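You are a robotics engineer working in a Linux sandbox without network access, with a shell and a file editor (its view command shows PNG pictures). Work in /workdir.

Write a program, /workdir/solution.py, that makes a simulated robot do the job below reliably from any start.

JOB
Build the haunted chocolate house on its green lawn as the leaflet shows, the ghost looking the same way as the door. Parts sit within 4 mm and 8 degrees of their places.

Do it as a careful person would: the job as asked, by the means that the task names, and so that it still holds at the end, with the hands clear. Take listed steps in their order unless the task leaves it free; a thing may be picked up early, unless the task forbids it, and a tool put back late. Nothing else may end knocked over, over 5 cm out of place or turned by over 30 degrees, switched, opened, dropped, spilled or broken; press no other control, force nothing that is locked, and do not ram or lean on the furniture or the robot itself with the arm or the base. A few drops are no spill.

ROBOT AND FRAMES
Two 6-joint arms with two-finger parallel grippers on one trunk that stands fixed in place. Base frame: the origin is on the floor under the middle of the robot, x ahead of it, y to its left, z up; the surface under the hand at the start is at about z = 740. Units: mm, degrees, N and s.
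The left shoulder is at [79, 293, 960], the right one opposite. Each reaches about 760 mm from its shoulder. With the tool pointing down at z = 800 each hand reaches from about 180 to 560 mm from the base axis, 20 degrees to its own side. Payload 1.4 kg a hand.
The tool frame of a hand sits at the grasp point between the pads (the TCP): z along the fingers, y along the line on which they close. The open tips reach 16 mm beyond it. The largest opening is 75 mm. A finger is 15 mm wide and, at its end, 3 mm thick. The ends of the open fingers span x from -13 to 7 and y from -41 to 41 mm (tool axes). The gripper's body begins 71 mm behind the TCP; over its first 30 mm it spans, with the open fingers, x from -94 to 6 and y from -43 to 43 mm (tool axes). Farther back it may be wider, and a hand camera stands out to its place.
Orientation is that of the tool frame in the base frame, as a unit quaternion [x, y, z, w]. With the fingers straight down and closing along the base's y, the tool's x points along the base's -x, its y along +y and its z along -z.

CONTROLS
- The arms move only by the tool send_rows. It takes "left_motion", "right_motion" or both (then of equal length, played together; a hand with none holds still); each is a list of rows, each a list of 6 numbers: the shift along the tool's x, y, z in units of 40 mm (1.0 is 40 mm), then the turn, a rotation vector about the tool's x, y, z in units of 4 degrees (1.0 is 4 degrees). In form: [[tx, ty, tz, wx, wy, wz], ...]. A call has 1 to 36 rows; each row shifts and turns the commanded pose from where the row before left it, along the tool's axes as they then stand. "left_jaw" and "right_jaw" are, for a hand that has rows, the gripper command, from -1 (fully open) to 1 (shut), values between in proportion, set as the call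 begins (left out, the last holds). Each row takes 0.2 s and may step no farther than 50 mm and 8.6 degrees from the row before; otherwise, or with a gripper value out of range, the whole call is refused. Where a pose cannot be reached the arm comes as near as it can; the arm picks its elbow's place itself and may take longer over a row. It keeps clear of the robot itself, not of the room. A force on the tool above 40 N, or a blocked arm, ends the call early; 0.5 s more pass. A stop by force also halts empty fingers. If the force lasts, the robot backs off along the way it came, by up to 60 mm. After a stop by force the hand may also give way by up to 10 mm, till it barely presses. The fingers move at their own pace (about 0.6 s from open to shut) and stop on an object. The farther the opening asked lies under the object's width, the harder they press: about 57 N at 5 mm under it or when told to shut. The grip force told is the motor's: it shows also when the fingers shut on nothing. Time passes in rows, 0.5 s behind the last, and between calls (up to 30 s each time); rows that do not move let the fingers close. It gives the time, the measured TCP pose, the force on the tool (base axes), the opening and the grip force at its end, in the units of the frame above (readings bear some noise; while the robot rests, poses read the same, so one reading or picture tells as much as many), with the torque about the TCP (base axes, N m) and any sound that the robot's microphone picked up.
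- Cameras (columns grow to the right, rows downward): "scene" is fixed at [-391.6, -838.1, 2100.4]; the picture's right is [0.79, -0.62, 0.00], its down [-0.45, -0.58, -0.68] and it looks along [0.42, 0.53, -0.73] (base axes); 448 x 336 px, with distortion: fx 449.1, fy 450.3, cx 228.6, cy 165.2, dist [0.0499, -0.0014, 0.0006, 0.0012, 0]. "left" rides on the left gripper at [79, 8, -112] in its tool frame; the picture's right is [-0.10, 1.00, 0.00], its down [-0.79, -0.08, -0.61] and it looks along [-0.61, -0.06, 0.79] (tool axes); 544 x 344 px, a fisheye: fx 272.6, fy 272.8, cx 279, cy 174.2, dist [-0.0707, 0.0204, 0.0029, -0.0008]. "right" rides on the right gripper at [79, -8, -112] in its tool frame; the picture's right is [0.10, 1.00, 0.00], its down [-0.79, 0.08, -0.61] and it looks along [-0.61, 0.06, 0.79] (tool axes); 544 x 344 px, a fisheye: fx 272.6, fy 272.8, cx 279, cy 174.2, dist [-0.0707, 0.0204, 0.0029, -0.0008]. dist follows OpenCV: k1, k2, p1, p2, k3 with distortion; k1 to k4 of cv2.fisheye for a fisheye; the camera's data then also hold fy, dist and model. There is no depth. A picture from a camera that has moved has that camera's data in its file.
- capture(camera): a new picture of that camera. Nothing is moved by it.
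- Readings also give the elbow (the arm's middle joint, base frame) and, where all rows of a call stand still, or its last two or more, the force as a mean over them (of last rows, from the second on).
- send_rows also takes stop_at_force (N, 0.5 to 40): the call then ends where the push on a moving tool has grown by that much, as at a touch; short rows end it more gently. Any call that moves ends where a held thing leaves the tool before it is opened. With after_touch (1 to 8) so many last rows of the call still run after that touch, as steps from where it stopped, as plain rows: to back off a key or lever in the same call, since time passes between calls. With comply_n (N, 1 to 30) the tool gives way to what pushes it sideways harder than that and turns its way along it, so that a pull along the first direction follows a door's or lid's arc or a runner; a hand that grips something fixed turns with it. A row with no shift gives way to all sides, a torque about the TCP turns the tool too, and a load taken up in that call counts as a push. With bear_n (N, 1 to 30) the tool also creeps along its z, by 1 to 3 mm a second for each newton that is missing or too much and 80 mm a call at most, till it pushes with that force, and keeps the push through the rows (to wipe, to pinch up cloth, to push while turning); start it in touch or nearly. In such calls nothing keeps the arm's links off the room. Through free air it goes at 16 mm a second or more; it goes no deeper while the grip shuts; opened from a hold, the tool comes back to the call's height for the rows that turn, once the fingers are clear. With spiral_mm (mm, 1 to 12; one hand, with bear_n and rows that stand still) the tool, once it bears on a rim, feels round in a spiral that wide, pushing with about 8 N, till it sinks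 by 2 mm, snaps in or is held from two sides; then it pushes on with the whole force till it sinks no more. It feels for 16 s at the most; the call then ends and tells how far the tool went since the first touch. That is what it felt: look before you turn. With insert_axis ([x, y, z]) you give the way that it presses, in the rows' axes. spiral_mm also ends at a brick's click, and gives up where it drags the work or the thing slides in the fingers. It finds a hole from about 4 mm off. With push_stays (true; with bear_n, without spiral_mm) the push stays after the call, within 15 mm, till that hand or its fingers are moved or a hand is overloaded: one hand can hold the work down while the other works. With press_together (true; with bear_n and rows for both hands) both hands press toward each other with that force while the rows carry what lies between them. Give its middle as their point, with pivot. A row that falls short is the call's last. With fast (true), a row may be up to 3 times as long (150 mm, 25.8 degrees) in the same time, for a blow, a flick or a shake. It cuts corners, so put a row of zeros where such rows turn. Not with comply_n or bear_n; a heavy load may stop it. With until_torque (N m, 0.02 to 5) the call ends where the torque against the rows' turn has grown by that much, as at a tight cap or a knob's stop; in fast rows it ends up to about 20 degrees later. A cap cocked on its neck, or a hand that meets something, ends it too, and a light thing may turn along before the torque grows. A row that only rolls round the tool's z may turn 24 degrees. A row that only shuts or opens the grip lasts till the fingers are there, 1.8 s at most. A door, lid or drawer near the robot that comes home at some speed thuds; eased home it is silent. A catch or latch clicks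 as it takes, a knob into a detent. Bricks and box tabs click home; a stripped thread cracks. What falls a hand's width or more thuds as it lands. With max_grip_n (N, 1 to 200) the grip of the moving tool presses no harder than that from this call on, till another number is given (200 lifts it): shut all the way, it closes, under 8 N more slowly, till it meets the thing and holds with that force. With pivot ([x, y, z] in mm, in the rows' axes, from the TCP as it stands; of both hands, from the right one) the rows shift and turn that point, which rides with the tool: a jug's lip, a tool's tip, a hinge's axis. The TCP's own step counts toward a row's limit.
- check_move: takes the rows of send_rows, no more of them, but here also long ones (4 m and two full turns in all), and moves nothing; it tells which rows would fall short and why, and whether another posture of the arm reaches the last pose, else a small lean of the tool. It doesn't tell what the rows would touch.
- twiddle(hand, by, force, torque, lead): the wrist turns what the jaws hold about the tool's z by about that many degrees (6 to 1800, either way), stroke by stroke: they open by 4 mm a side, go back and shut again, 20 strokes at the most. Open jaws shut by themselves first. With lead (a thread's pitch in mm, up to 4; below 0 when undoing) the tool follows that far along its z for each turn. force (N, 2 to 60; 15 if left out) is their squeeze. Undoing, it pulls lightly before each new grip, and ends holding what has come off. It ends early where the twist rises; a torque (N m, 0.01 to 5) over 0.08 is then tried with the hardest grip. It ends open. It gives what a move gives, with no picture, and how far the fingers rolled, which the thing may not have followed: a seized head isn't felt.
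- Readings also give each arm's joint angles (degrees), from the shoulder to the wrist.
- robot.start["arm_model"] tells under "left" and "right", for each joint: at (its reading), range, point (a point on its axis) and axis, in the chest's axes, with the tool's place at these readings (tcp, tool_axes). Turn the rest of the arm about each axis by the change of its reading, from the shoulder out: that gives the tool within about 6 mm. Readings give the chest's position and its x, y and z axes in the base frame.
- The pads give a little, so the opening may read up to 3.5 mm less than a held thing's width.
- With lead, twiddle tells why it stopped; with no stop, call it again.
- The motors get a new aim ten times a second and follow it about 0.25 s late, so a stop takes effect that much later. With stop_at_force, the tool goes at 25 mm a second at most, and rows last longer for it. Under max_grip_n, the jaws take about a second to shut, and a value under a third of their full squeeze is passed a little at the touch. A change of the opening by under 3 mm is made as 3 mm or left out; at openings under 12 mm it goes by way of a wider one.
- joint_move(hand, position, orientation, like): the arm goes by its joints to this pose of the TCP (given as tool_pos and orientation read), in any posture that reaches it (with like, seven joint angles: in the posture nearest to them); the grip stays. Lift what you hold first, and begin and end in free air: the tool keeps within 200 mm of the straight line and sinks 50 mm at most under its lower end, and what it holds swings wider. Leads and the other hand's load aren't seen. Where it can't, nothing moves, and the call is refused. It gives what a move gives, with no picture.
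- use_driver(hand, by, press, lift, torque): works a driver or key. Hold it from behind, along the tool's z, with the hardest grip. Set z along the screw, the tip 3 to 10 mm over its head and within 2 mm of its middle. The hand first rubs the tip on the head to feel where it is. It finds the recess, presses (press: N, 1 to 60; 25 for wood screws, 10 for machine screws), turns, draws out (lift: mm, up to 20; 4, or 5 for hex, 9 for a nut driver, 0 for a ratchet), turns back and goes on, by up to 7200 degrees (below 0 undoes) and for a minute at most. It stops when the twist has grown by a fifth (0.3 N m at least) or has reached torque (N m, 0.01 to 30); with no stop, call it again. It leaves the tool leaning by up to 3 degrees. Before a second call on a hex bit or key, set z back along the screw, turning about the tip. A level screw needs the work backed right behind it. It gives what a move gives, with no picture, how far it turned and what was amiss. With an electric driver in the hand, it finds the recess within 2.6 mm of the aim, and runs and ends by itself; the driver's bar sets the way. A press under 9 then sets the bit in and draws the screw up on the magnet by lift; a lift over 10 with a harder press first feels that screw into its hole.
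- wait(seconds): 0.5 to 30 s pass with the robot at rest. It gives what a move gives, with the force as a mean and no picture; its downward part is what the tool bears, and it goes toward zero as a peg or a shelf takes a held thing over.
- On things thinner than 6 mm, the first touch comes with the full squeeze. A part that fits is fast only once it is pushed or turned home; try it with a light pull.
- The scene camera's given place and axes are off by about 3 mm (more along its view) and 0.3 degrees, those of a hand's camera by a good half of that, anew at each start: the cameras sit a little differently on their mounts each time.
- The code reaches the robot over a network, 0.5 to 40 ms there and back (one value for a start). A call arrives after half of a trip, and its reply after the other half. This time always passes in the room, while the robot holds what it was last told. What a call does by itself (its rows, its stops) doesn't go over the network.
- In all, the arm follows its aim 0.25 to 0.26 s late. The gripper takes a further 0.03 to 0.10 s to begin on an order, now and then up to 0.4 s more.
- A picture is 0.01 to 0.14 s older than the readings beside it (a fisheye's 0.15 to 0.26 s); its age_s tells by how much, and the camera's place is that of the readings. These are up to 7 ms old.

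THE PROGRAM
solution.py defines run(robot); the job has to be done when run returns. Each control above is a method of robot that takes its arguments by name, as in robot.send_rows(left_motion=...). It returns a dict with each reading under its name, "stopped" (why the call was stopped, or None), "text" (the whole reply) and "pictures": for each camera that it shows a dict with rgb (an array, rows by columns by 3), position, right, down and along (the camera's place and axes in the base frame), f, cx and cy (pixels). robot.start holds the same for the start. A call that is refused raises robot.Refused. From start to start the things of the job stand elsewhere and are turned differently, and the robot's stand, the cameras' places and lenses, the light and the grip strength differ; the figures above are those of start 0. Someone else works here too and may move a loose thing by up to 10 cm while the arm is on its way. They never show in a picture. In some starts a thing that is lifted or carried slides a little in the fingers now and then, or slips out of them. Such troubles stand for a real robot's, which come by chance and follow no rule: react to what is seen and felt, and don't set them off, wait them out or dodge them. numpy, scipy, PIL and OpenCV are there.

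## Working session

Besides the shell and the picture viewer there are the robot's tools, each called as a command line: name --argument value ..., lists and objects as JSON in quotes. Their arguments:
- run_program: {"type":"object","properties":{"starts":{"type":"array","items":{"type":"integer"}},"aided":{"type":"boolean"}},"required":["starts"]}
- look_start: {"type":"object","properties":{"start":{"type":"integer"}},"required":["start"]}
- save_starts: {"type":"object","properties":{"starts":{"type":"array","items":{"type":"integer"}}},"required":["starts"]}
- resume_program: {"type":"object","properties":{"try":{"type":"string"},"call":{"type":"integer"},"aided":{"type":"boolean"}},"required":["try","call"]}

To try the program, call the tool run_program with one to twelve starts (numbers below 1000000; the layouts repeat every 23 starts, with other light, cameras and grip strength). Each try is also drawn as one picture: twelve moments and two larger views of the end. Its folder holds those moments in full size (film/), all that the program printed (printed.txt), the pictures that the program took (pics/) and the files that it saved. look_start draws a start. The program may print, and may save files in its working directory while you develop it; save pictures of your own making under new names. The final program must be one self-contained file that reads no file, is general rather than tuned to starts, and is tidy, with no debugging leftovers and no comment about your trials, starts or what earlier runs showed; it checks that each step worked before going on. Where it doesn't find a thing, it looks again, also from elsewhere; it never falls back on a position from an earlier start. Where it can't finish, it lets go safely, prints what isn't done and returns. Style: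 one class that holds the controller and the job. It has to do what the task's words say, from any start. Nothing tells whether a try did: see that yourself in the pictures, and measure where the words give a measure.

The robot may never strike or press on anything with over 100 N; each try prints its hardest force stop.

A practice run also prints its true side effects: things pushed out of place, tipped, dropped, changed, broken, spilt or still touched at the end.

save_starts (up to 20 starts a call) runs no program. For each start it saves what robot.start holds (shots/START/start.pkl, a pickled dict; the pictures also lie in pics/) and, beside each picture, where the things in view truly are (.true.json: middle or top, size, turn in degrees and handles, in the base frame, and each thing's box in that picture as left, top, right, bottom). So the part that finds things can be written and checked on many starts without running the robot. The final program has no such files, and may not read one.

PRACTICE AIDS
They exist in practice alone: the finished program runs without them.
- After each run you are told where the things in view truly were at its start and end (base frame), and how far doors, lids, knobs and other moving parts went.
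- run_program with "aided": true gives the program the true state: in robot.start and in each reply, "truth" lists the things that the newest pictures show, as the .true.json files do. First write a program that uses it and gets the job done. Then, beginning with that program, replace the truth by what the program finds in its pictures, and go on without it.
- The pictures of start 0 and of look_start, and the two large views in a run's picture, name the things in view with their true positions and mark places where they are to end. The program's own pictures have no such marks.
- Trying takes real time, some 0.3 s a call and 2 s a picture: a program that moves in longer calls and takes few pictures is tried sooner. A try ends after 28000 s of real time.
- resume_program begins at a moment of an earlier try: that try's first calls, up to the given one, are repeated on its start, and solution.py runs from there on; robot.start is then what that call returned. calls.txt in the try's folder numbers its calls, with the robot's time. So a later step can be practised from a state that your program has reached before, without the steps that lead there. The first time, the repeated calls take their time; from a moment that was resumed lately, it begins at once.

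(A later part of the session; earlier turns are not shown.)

```bash
cd /workdir; export OMP_NUM_THREADS=1 OPENBLAS_NUM_THREADS=1; cat chk.py; python chk.py <<'EOF'
133 418 149 173|m 436 83 805 -7|d 446 165 805 173|r 441 125 852 173|w 389 130 778 -97|t 335 127 805|s 334 128 887|b 479 202 768 -7|b 520 196 768 -7|g 336 206 775 172|p 397 207 769
134 449 -95 -58|m 489 -41 805 -58|d 421 -84 805 -58|r 455 -62 852 122|w 428 -19 778 32|t 519 -145 805|s 518 -145 887|b 370 -80 768 122|b 348 -45 768 122|g 456 -194 775 -63|p 417 -147 769
135 408 61 -26|m 413 129 805 -26|d 377 55 805 -26|r 394 91 852 -26|w 349 115 778 -116|t 494 55 805|s 494 54 887|b 333 32 768 154|b 296 50 768 154|g 466 -20 775 -25|p 408 0 769
136 508 171 -3|m 487 235 805 -3|d 483 154 805 -3|r 485 194 852 -3|w 433 197 778 87|t 590 198 805|s 591 197 887|b 451 114 768 176|b 410 117 768 177|g 594 118 775 -4|p 534 114 769
137 399 117 146|m 386 50 805 146|d 431 118 805 146|r 409 85 852 -34|w 366 113 778 -124|t 316 134 805|s 316 134 887|b 478 137 768 -34|b 513 113 768 146|g 352 205 775 144|p 406 179 769
138 433 119 -121|m 500 108 805 -121|d 430 149 805 -121|r 465 128 852 -121|w 438 85 778 149|t 420 34 805|s 420 35 887|b 409 195 768 -121|b 430 231 768 -121|g 347 68 775 -118|p 371 123 769
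139 426 36 -101|m 492 48 805 -100|d 412 64 805 -100|r 452 56 852 -101|w 442 6 778 170|w 461 107 778 169|t 443 -48 805|s 443 -48 887|b 377 99 768 -100|b 384 141 768 80|g 363 -41 775 -100|p 365 19 769
140 461 221 -1|r 436 242 852 -1|t 542 253 805|s 541 252 887|b 406 163 768 179|b 364 162 768 178|g 548 173 775 1|p 488 165 769
141 436 110 -103|m 504 119 805 77|d 423 138 805 -103|r 464 129 852 -103|w 451 79 778 167|t 450 25 805|s 449 25 887|b 390 176 768 -103|b 400 216 768 -103|g 370 35 775 -101|p 376 95 769
142 378 118 144|m 362 52 805 144|d 410 118 805 144|r 386 85 852 -36|w 345 115 778 54|t 295 139 805|s 295 139 887|b 458 133 768 -36|b 491 109 768 -36|g 336 208 775 144|p 388 179 769
143 433 158 1|m 408 220 805 -179|d 409 140 805 1|r 408 180 852 1|w 357 179 778 91|t 512 191 805|s 513 191 887|b 380 98 768 0|b 338 97 768 -179|g 523 111 775 3
154 443 98 -113|m 511 97 805 -113|d 436 128 805 -113|r 473 113 852 67|w 454 65 778 157|w 493 159 778 157|t 442 12 805|s 443 13 887|b 409 171 768 -113|b 425 210 768 -113|g 365 36 775 -115|p 381 95 769
EOF
python mp.py 043_start140 3 560 -1 -2 -3 -4 -5 -6; cp /tmp/m.png /tmp/m140.png; python mp.py 043_start143 3 560 -1 -2 -3; python -c "
import cv2,numpy as np
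cv2.imwrite('/tmp/m2.png',np.vstack([cv2.imread('/tmp/m140.png'),cv2.imread('/tmp/m.png')]))"
```

```text
# chk.py: lines "start: lawn x y yaw | kind x y z yaw | ..."
import sys,numpy as np
S={'m':[(-25,63,805)],'d':[(-25,-19,805)],'r':[(-25,22,852)],'w':[(-76,22,778),(26,22,778)],'t':[(80,32,805)],'s':[(80,32,887)],'b':[(-54,-60,768),(-96,-60,768)],'g':[(88,-48,775)],'p':[(28,-56,769)]}
for line in sys.stdin:
    if not line.strip(): continue
    head,*parts=line.split('|');n,x,y,a=head.split();x,y,a=float(x),float(y),float(a);out=[]
    c,s=np.cos(np.radians(a)),np.sin(np.radians(a))
    for p in parts:
        k,*v=p.split();v=list(map(float,v));dx,dy=v[0]-x,v[1]-y;q=np.array([c*dx+s*dy,-s*dx+c*dy,v[2]])
        e=min(np.linalg.norm(q-t) for t in S[k]);t=''
        if len(v)>3: m=360 if k in 'gd' else 180;t='/%d°'%((v[3]-a-90*(k=='w')+m/2)%m-m/2)
        out.append('%s %.1f%s'%(k,e,t))
    print(n,' '.join(out))
133 m 1.0/0° d 0.9/0° r 1.2/0° w 0.6/0° t 0.3 s 1.2 b 0.1/0° b 1.0/0° g 1.5/-1° p 1.0
134 m 0.6/0° d 1.4/0° r 0.6/0° w 0.6/0° t 1.0 s 1.0 b 1.1/0° b 0.8/0° g 1.5/-5° p 1.6
135 m 0.4/0° d 0.2/0° r 1.4/0° w 1.0/0° t 0.3 s 0.7 b 1.3/0° b 1.0/0° g 0.7/1° p 1.7
136 m 0.7/0° d 1.2/0° r 0.9/0° w 0.3/0° t 0.9 s 2.3 b 0.1/-1° b 1.3/0° g 0.8/-1° p 1.0
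137 m 1.7/0° d 1.0/0° r 1.6/0° w 0.9/0° t 1.7 s 1.7 b 0.8/0° b 0.9/0° g 1.3/-2° p 1.1
138 m 0.1/0° d 1.3/0° r 1.1/0° w 0.6/0° t 0.8 s 1.3 b 1.2/0° b 1.6/0° g 0.6/3° p 0.9
139 m 0.8/1° d 0.2/1° r 0.5/0° w 0.7/1° w 1.2/0° t 1.1 s 1.1 b 1.5/1° b 1.6/1° g 0.9/1° p 0.7
140 r 1.5/0° t 1.5 s 0.7 b 1.0/0° b 0.7/-1° g 1.5/2° p 0.5
141 m 1.5/0° d 0.6/0° r 1.0/0° w 0.9/0° t 0.8 s 0.2 b 0.3/0° b 1.4/0° g 0.6/2° p 0.9
142 m 0.9/0° d 0.9/0° r 0.9/0° w 1.1/0° t 0.5 s 0.5 b 2.1/0° b 1.1/0° g 1.1/0° p 0.8
143 m 1.2/0° d 1.6/0° r 0.6/0° w 0.5/0° t 0.6 s 0.7 b 0.9/-1° b 0.7/0° g 1.3/2°
154 m 0.6/0° d 0.8/0° r 0.6/0° w 1.0/0° w 0.4/0° t 0.8 s 2.1 b 0.2/0° b 0.3/0° g 0.6/-2° p 1.0
```

View /tmp/m2.png

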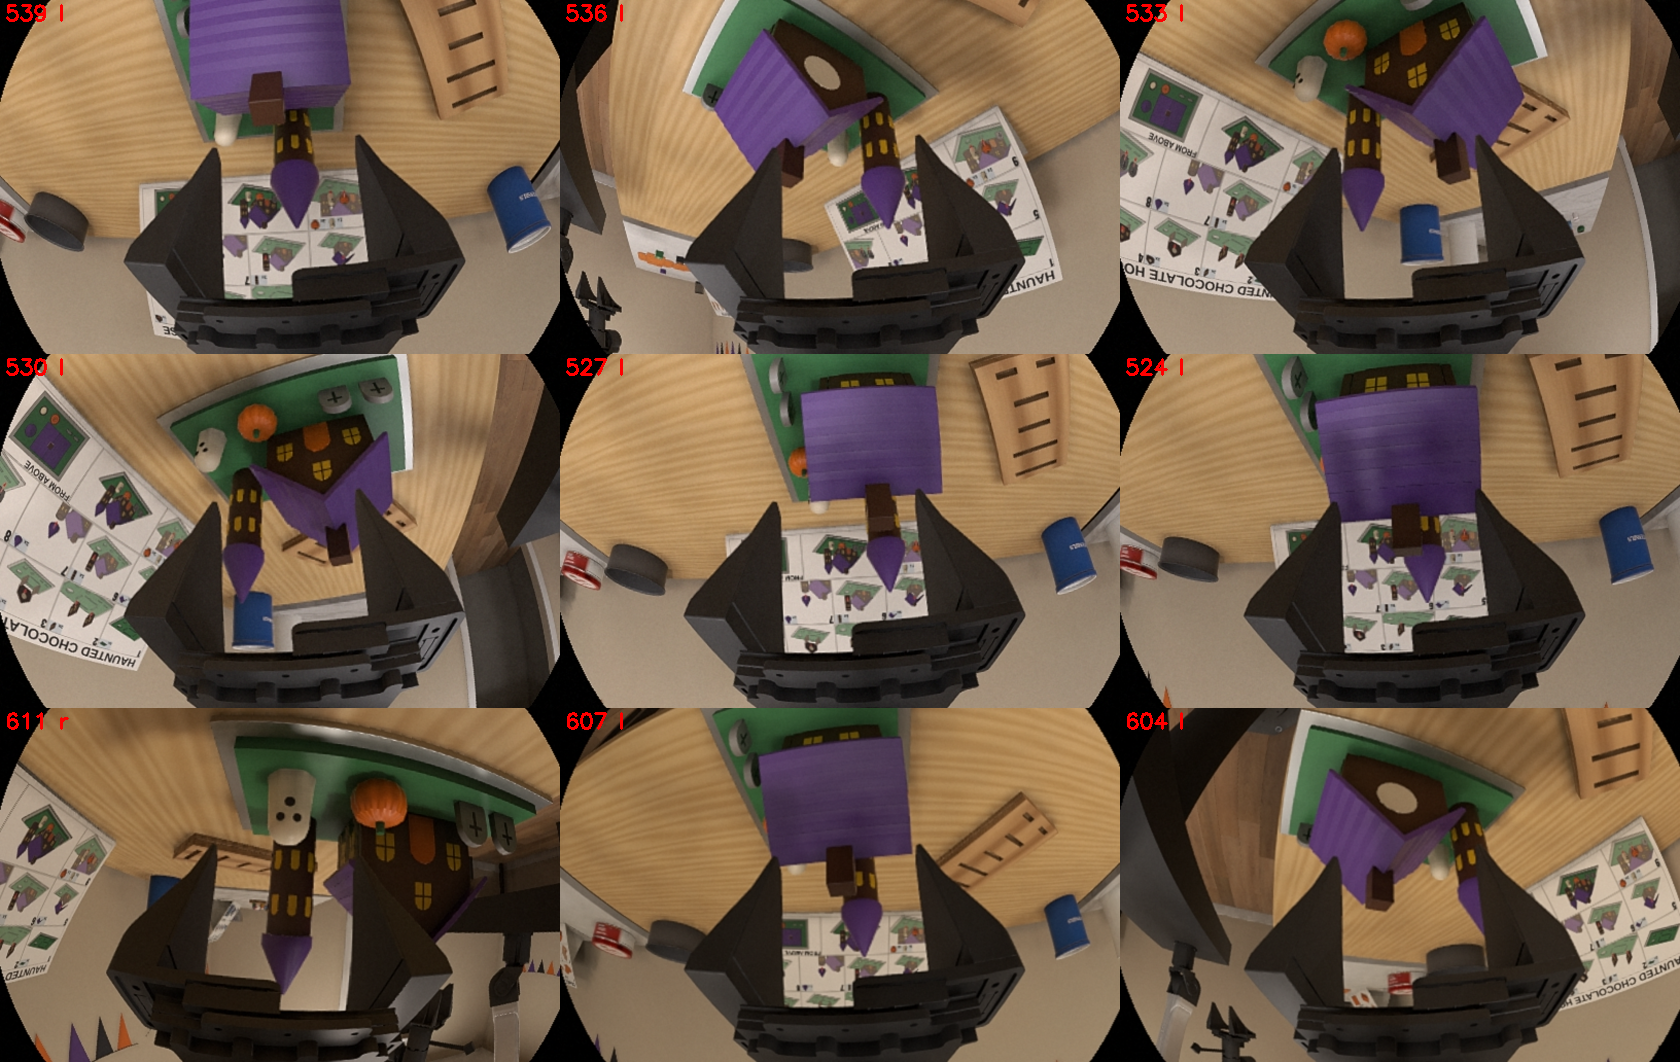

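```bash
cd /workdir; export OMP_NUM_THREADS=1 OPENBLAS_NUM_THREADS=1; cat > d.py <<'EOF'
import glob,os,cv2,numpy as np
rows=[]
for s in (133,134,135,136,137,138,140,141,142):
    files=sorted(glob.glob(f'runs/043_start{s}/pics/*.png'),key=lambda f:int(os.path.basename(f).split('_')[0]))
    # the first picture with the roof between the fingers, then step back to the views of the bare walls
    def purple(f):
        im=cv2.imread(f)[170:260,240:320].astype(int);b,g,r=im[...,0],im[...,1],im[...,2]
        return ((b>g+20)&(r>g+5)).mean()
    k=next(i for i,f in enumerate(files) if i>45 and purple(f)>0.45)
    print(s,len(files),k)
    rows.append((s,files,k))
import pickle;pickle.dump(rows,open('/tmp/rows.pkl','wb'))
ims=[]
for s,files,k in rows:
    for j in (k-6,k-4,k-3):
        im=cv2.imread(files[j])[0:250,90:470];cv2.putText(im,f'{s} {j}',(5,20),0,.7,(0,0,255),2);ims.append(im)
ims+=[ims[0]*0]*(-len(ims)%6)
cv2.imwrite('/tmp/m.png',cv2.resize(np.vstack([np.hstack(ims[k:k+6]) for k in range(0,len(ims),6)]),None,fx=.85,fy=.85,interpolation=cv2.INTER_AREA))
EOF
python d.py; grep -n "was stopped" -B8 -A4 src/p3.py; awk '{print $4}' runs/043_start134/calls.txt | sort | uniq -c; awk 'NF>4' runs/043_start134/calls.txt | head
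```

```text
467-        for first in range(0, len(rows), 36):
468-            self.take_readings(self.robot.send_rows(**{arm.hand + '_motion': rows[first:first + 36]}, **options))
469-            arm.command, tool = poses[min(first + 36, len(rows))], self.read_tool(arm.hand)
470-            stopped = self.reply['stopped'] or 'out of reach' in self.reply['text']
471-            if stopped:
472-                arm.command = tool
473-            self.check_hold(arm)
474-            if stopped:
475:                raise RuntimeError('the arm was stopped')
476-            lag = as_step(between(arm.command, tool))
477-            if length(lag[:3]) > (50 if pressing else 16):
478-                raise RuntimeError('the arm is held back')
479-        if not pressing:
    266 capture
    263 send_rows
    168 waitTraceback (most recent call last):
  File "/workdir/d.py", line 9, in <module>
    k=next(i for i,f in enumerate(files) if i>45 and purple(f)>0.45)
StopIteration
```

View /tmp/m.png

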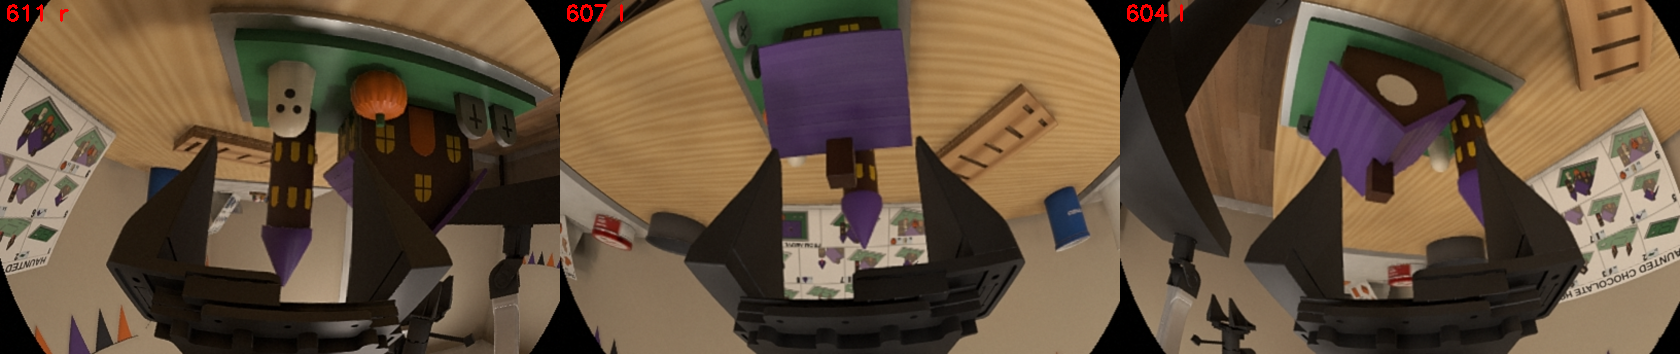

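View /workdir/runs/043_start134/film.png

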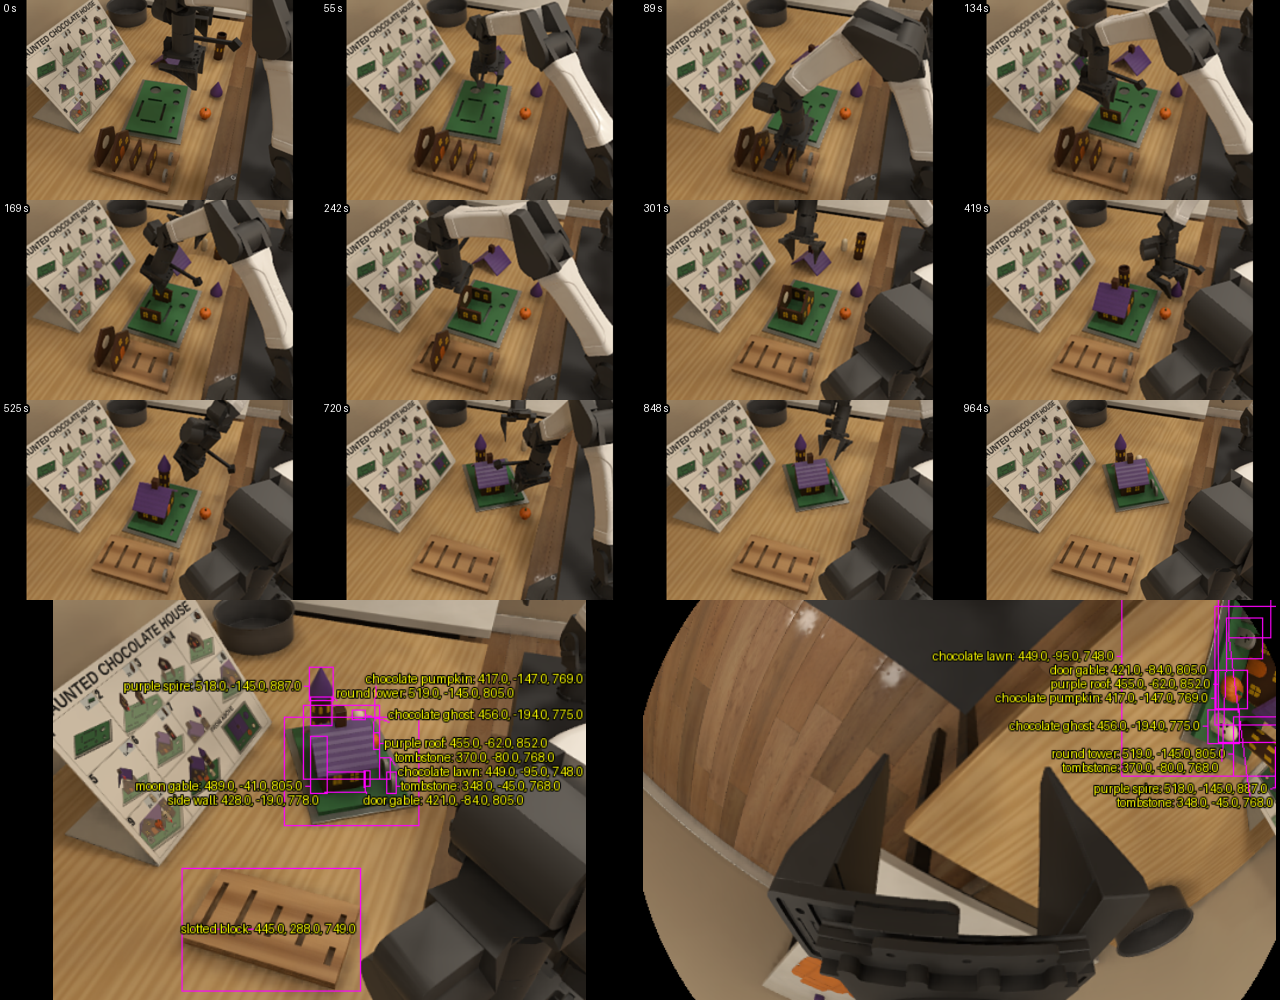

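```bash
cd /workdir; export OMP_NUM_THREADS=1 OPENBLAS_NUM_THREADS=1; cat > d.py <<'EOF'
import glob,os,cv2,numpy as np
ims=[]
for s in (133,135,136,137,138,140,141,142):
    files=sorted(glob.glob(f'runs/043_start{s}/pics/*.png'),key=lambda f:int(os.path.basename(f).split('_')[0]))
    def purple(f):
        im=cv2.imread(f)[40:250,170:390].astype(int);b,g,r=im[...,0],im[...,1],im[...,2]
        return ((b>g+8)&(r>g+8)).mean()
    p=np.array([purple(f) for f in files[:140]]);p[:50]=0
    k=int(np.argmax(p>0.16));print(s,len(files),k)
    for j in (k-3,k-2,k-1):
        im=cv2.imread(files[j])[0:250,90:470].copy();cv2.putText(im,f'{s} {j}',(5,20),0,.7,(0,0,255),2);ims.append(im)
cv2.imwrite('/tmp/m.png',cv2.resize(np.vstack([np.hstack(ims[k:k+6]) for k in range(0,len(ims),6)]),None,fx=.85,fy=.85,interpolation=cv2.INTER_AREA))
EOF
python d.py
```

```text
133 218 78
135 208 71
136 212 81
137 238 82
138 228 100
140 191 65
141 195 68
142 219 84
```

View /tmp/m.png

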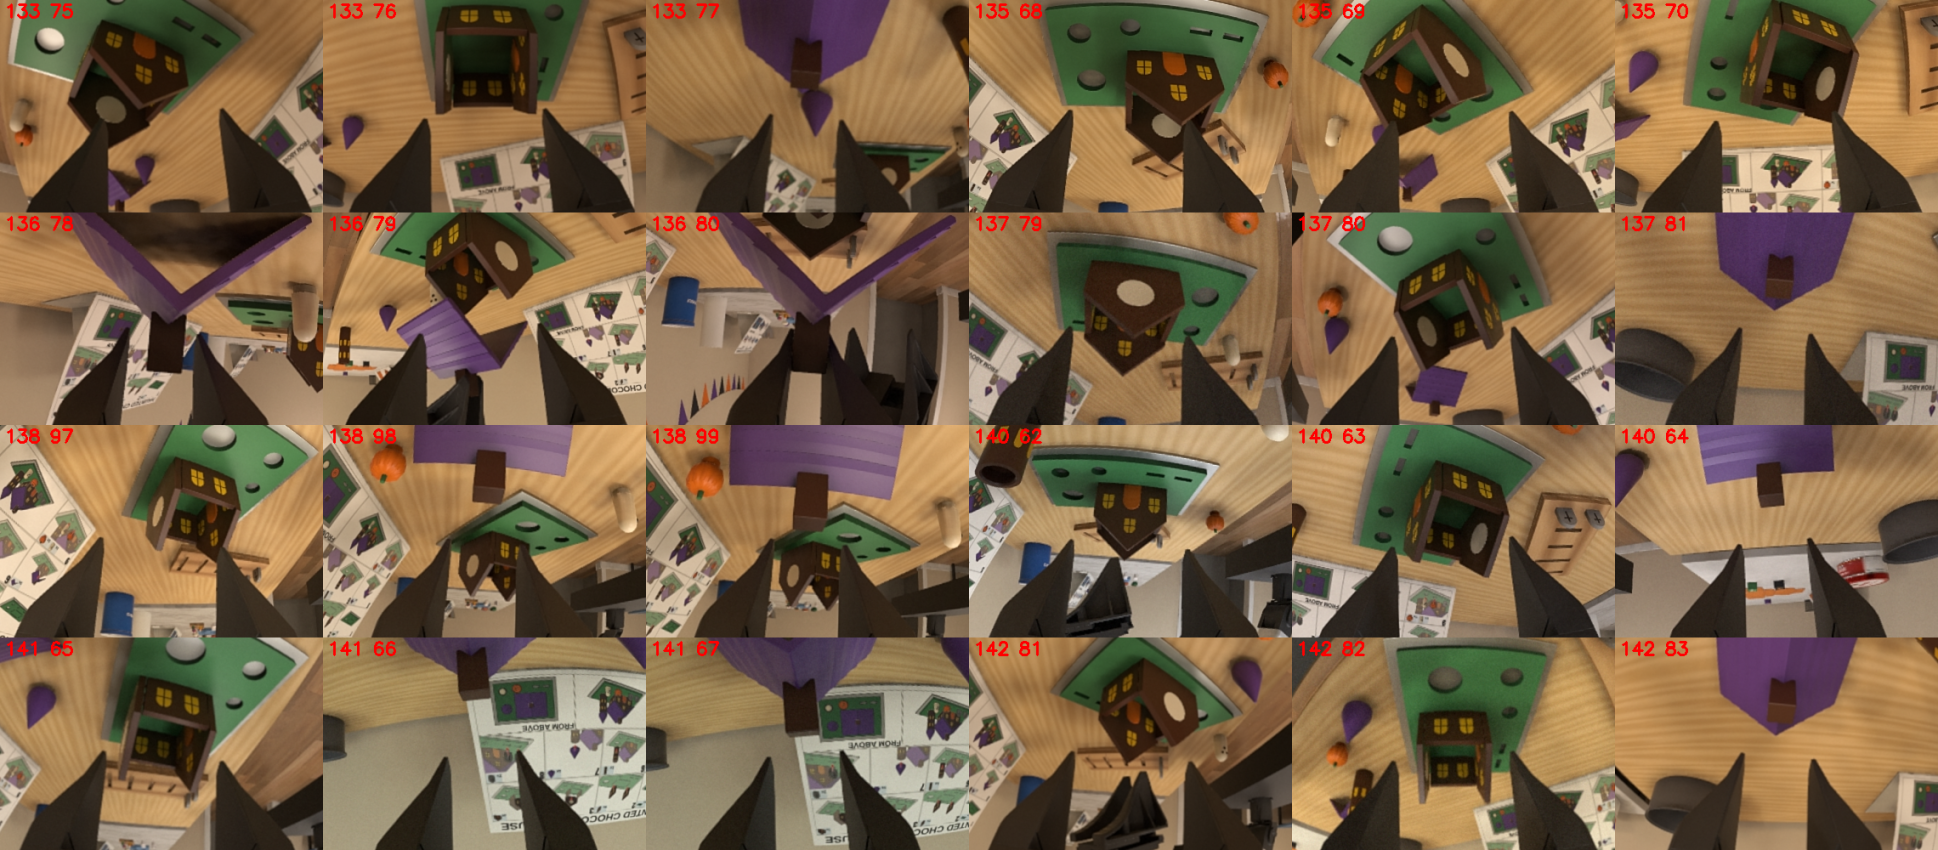

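```bash
cd /workdir; cmp solution.py runs/043_start154/solution.py && echo "same file as tried"; grep -c "Not done" runs/043_start*/printed.txt | tr '\n' ' '
```

```text
same file as tried
runs/043_start133/printed.txt:0 runs/043_start134/printed.txt:0 runs/043_start135/printed.txt:0 runs/043_start136/printed.txt:0 runs/043_start137/printed.txt:0 runs/043_start138/printed.txt:0 runs/043_start139/printed.txt:0 runs/043_start140/printed.txt:0 runs/043_start141/printed.txt:0 runs/043_start142/printed.txt:0 runs/043_start143/printed.txt:0 runs/043_start154/printed.txt:0 
```

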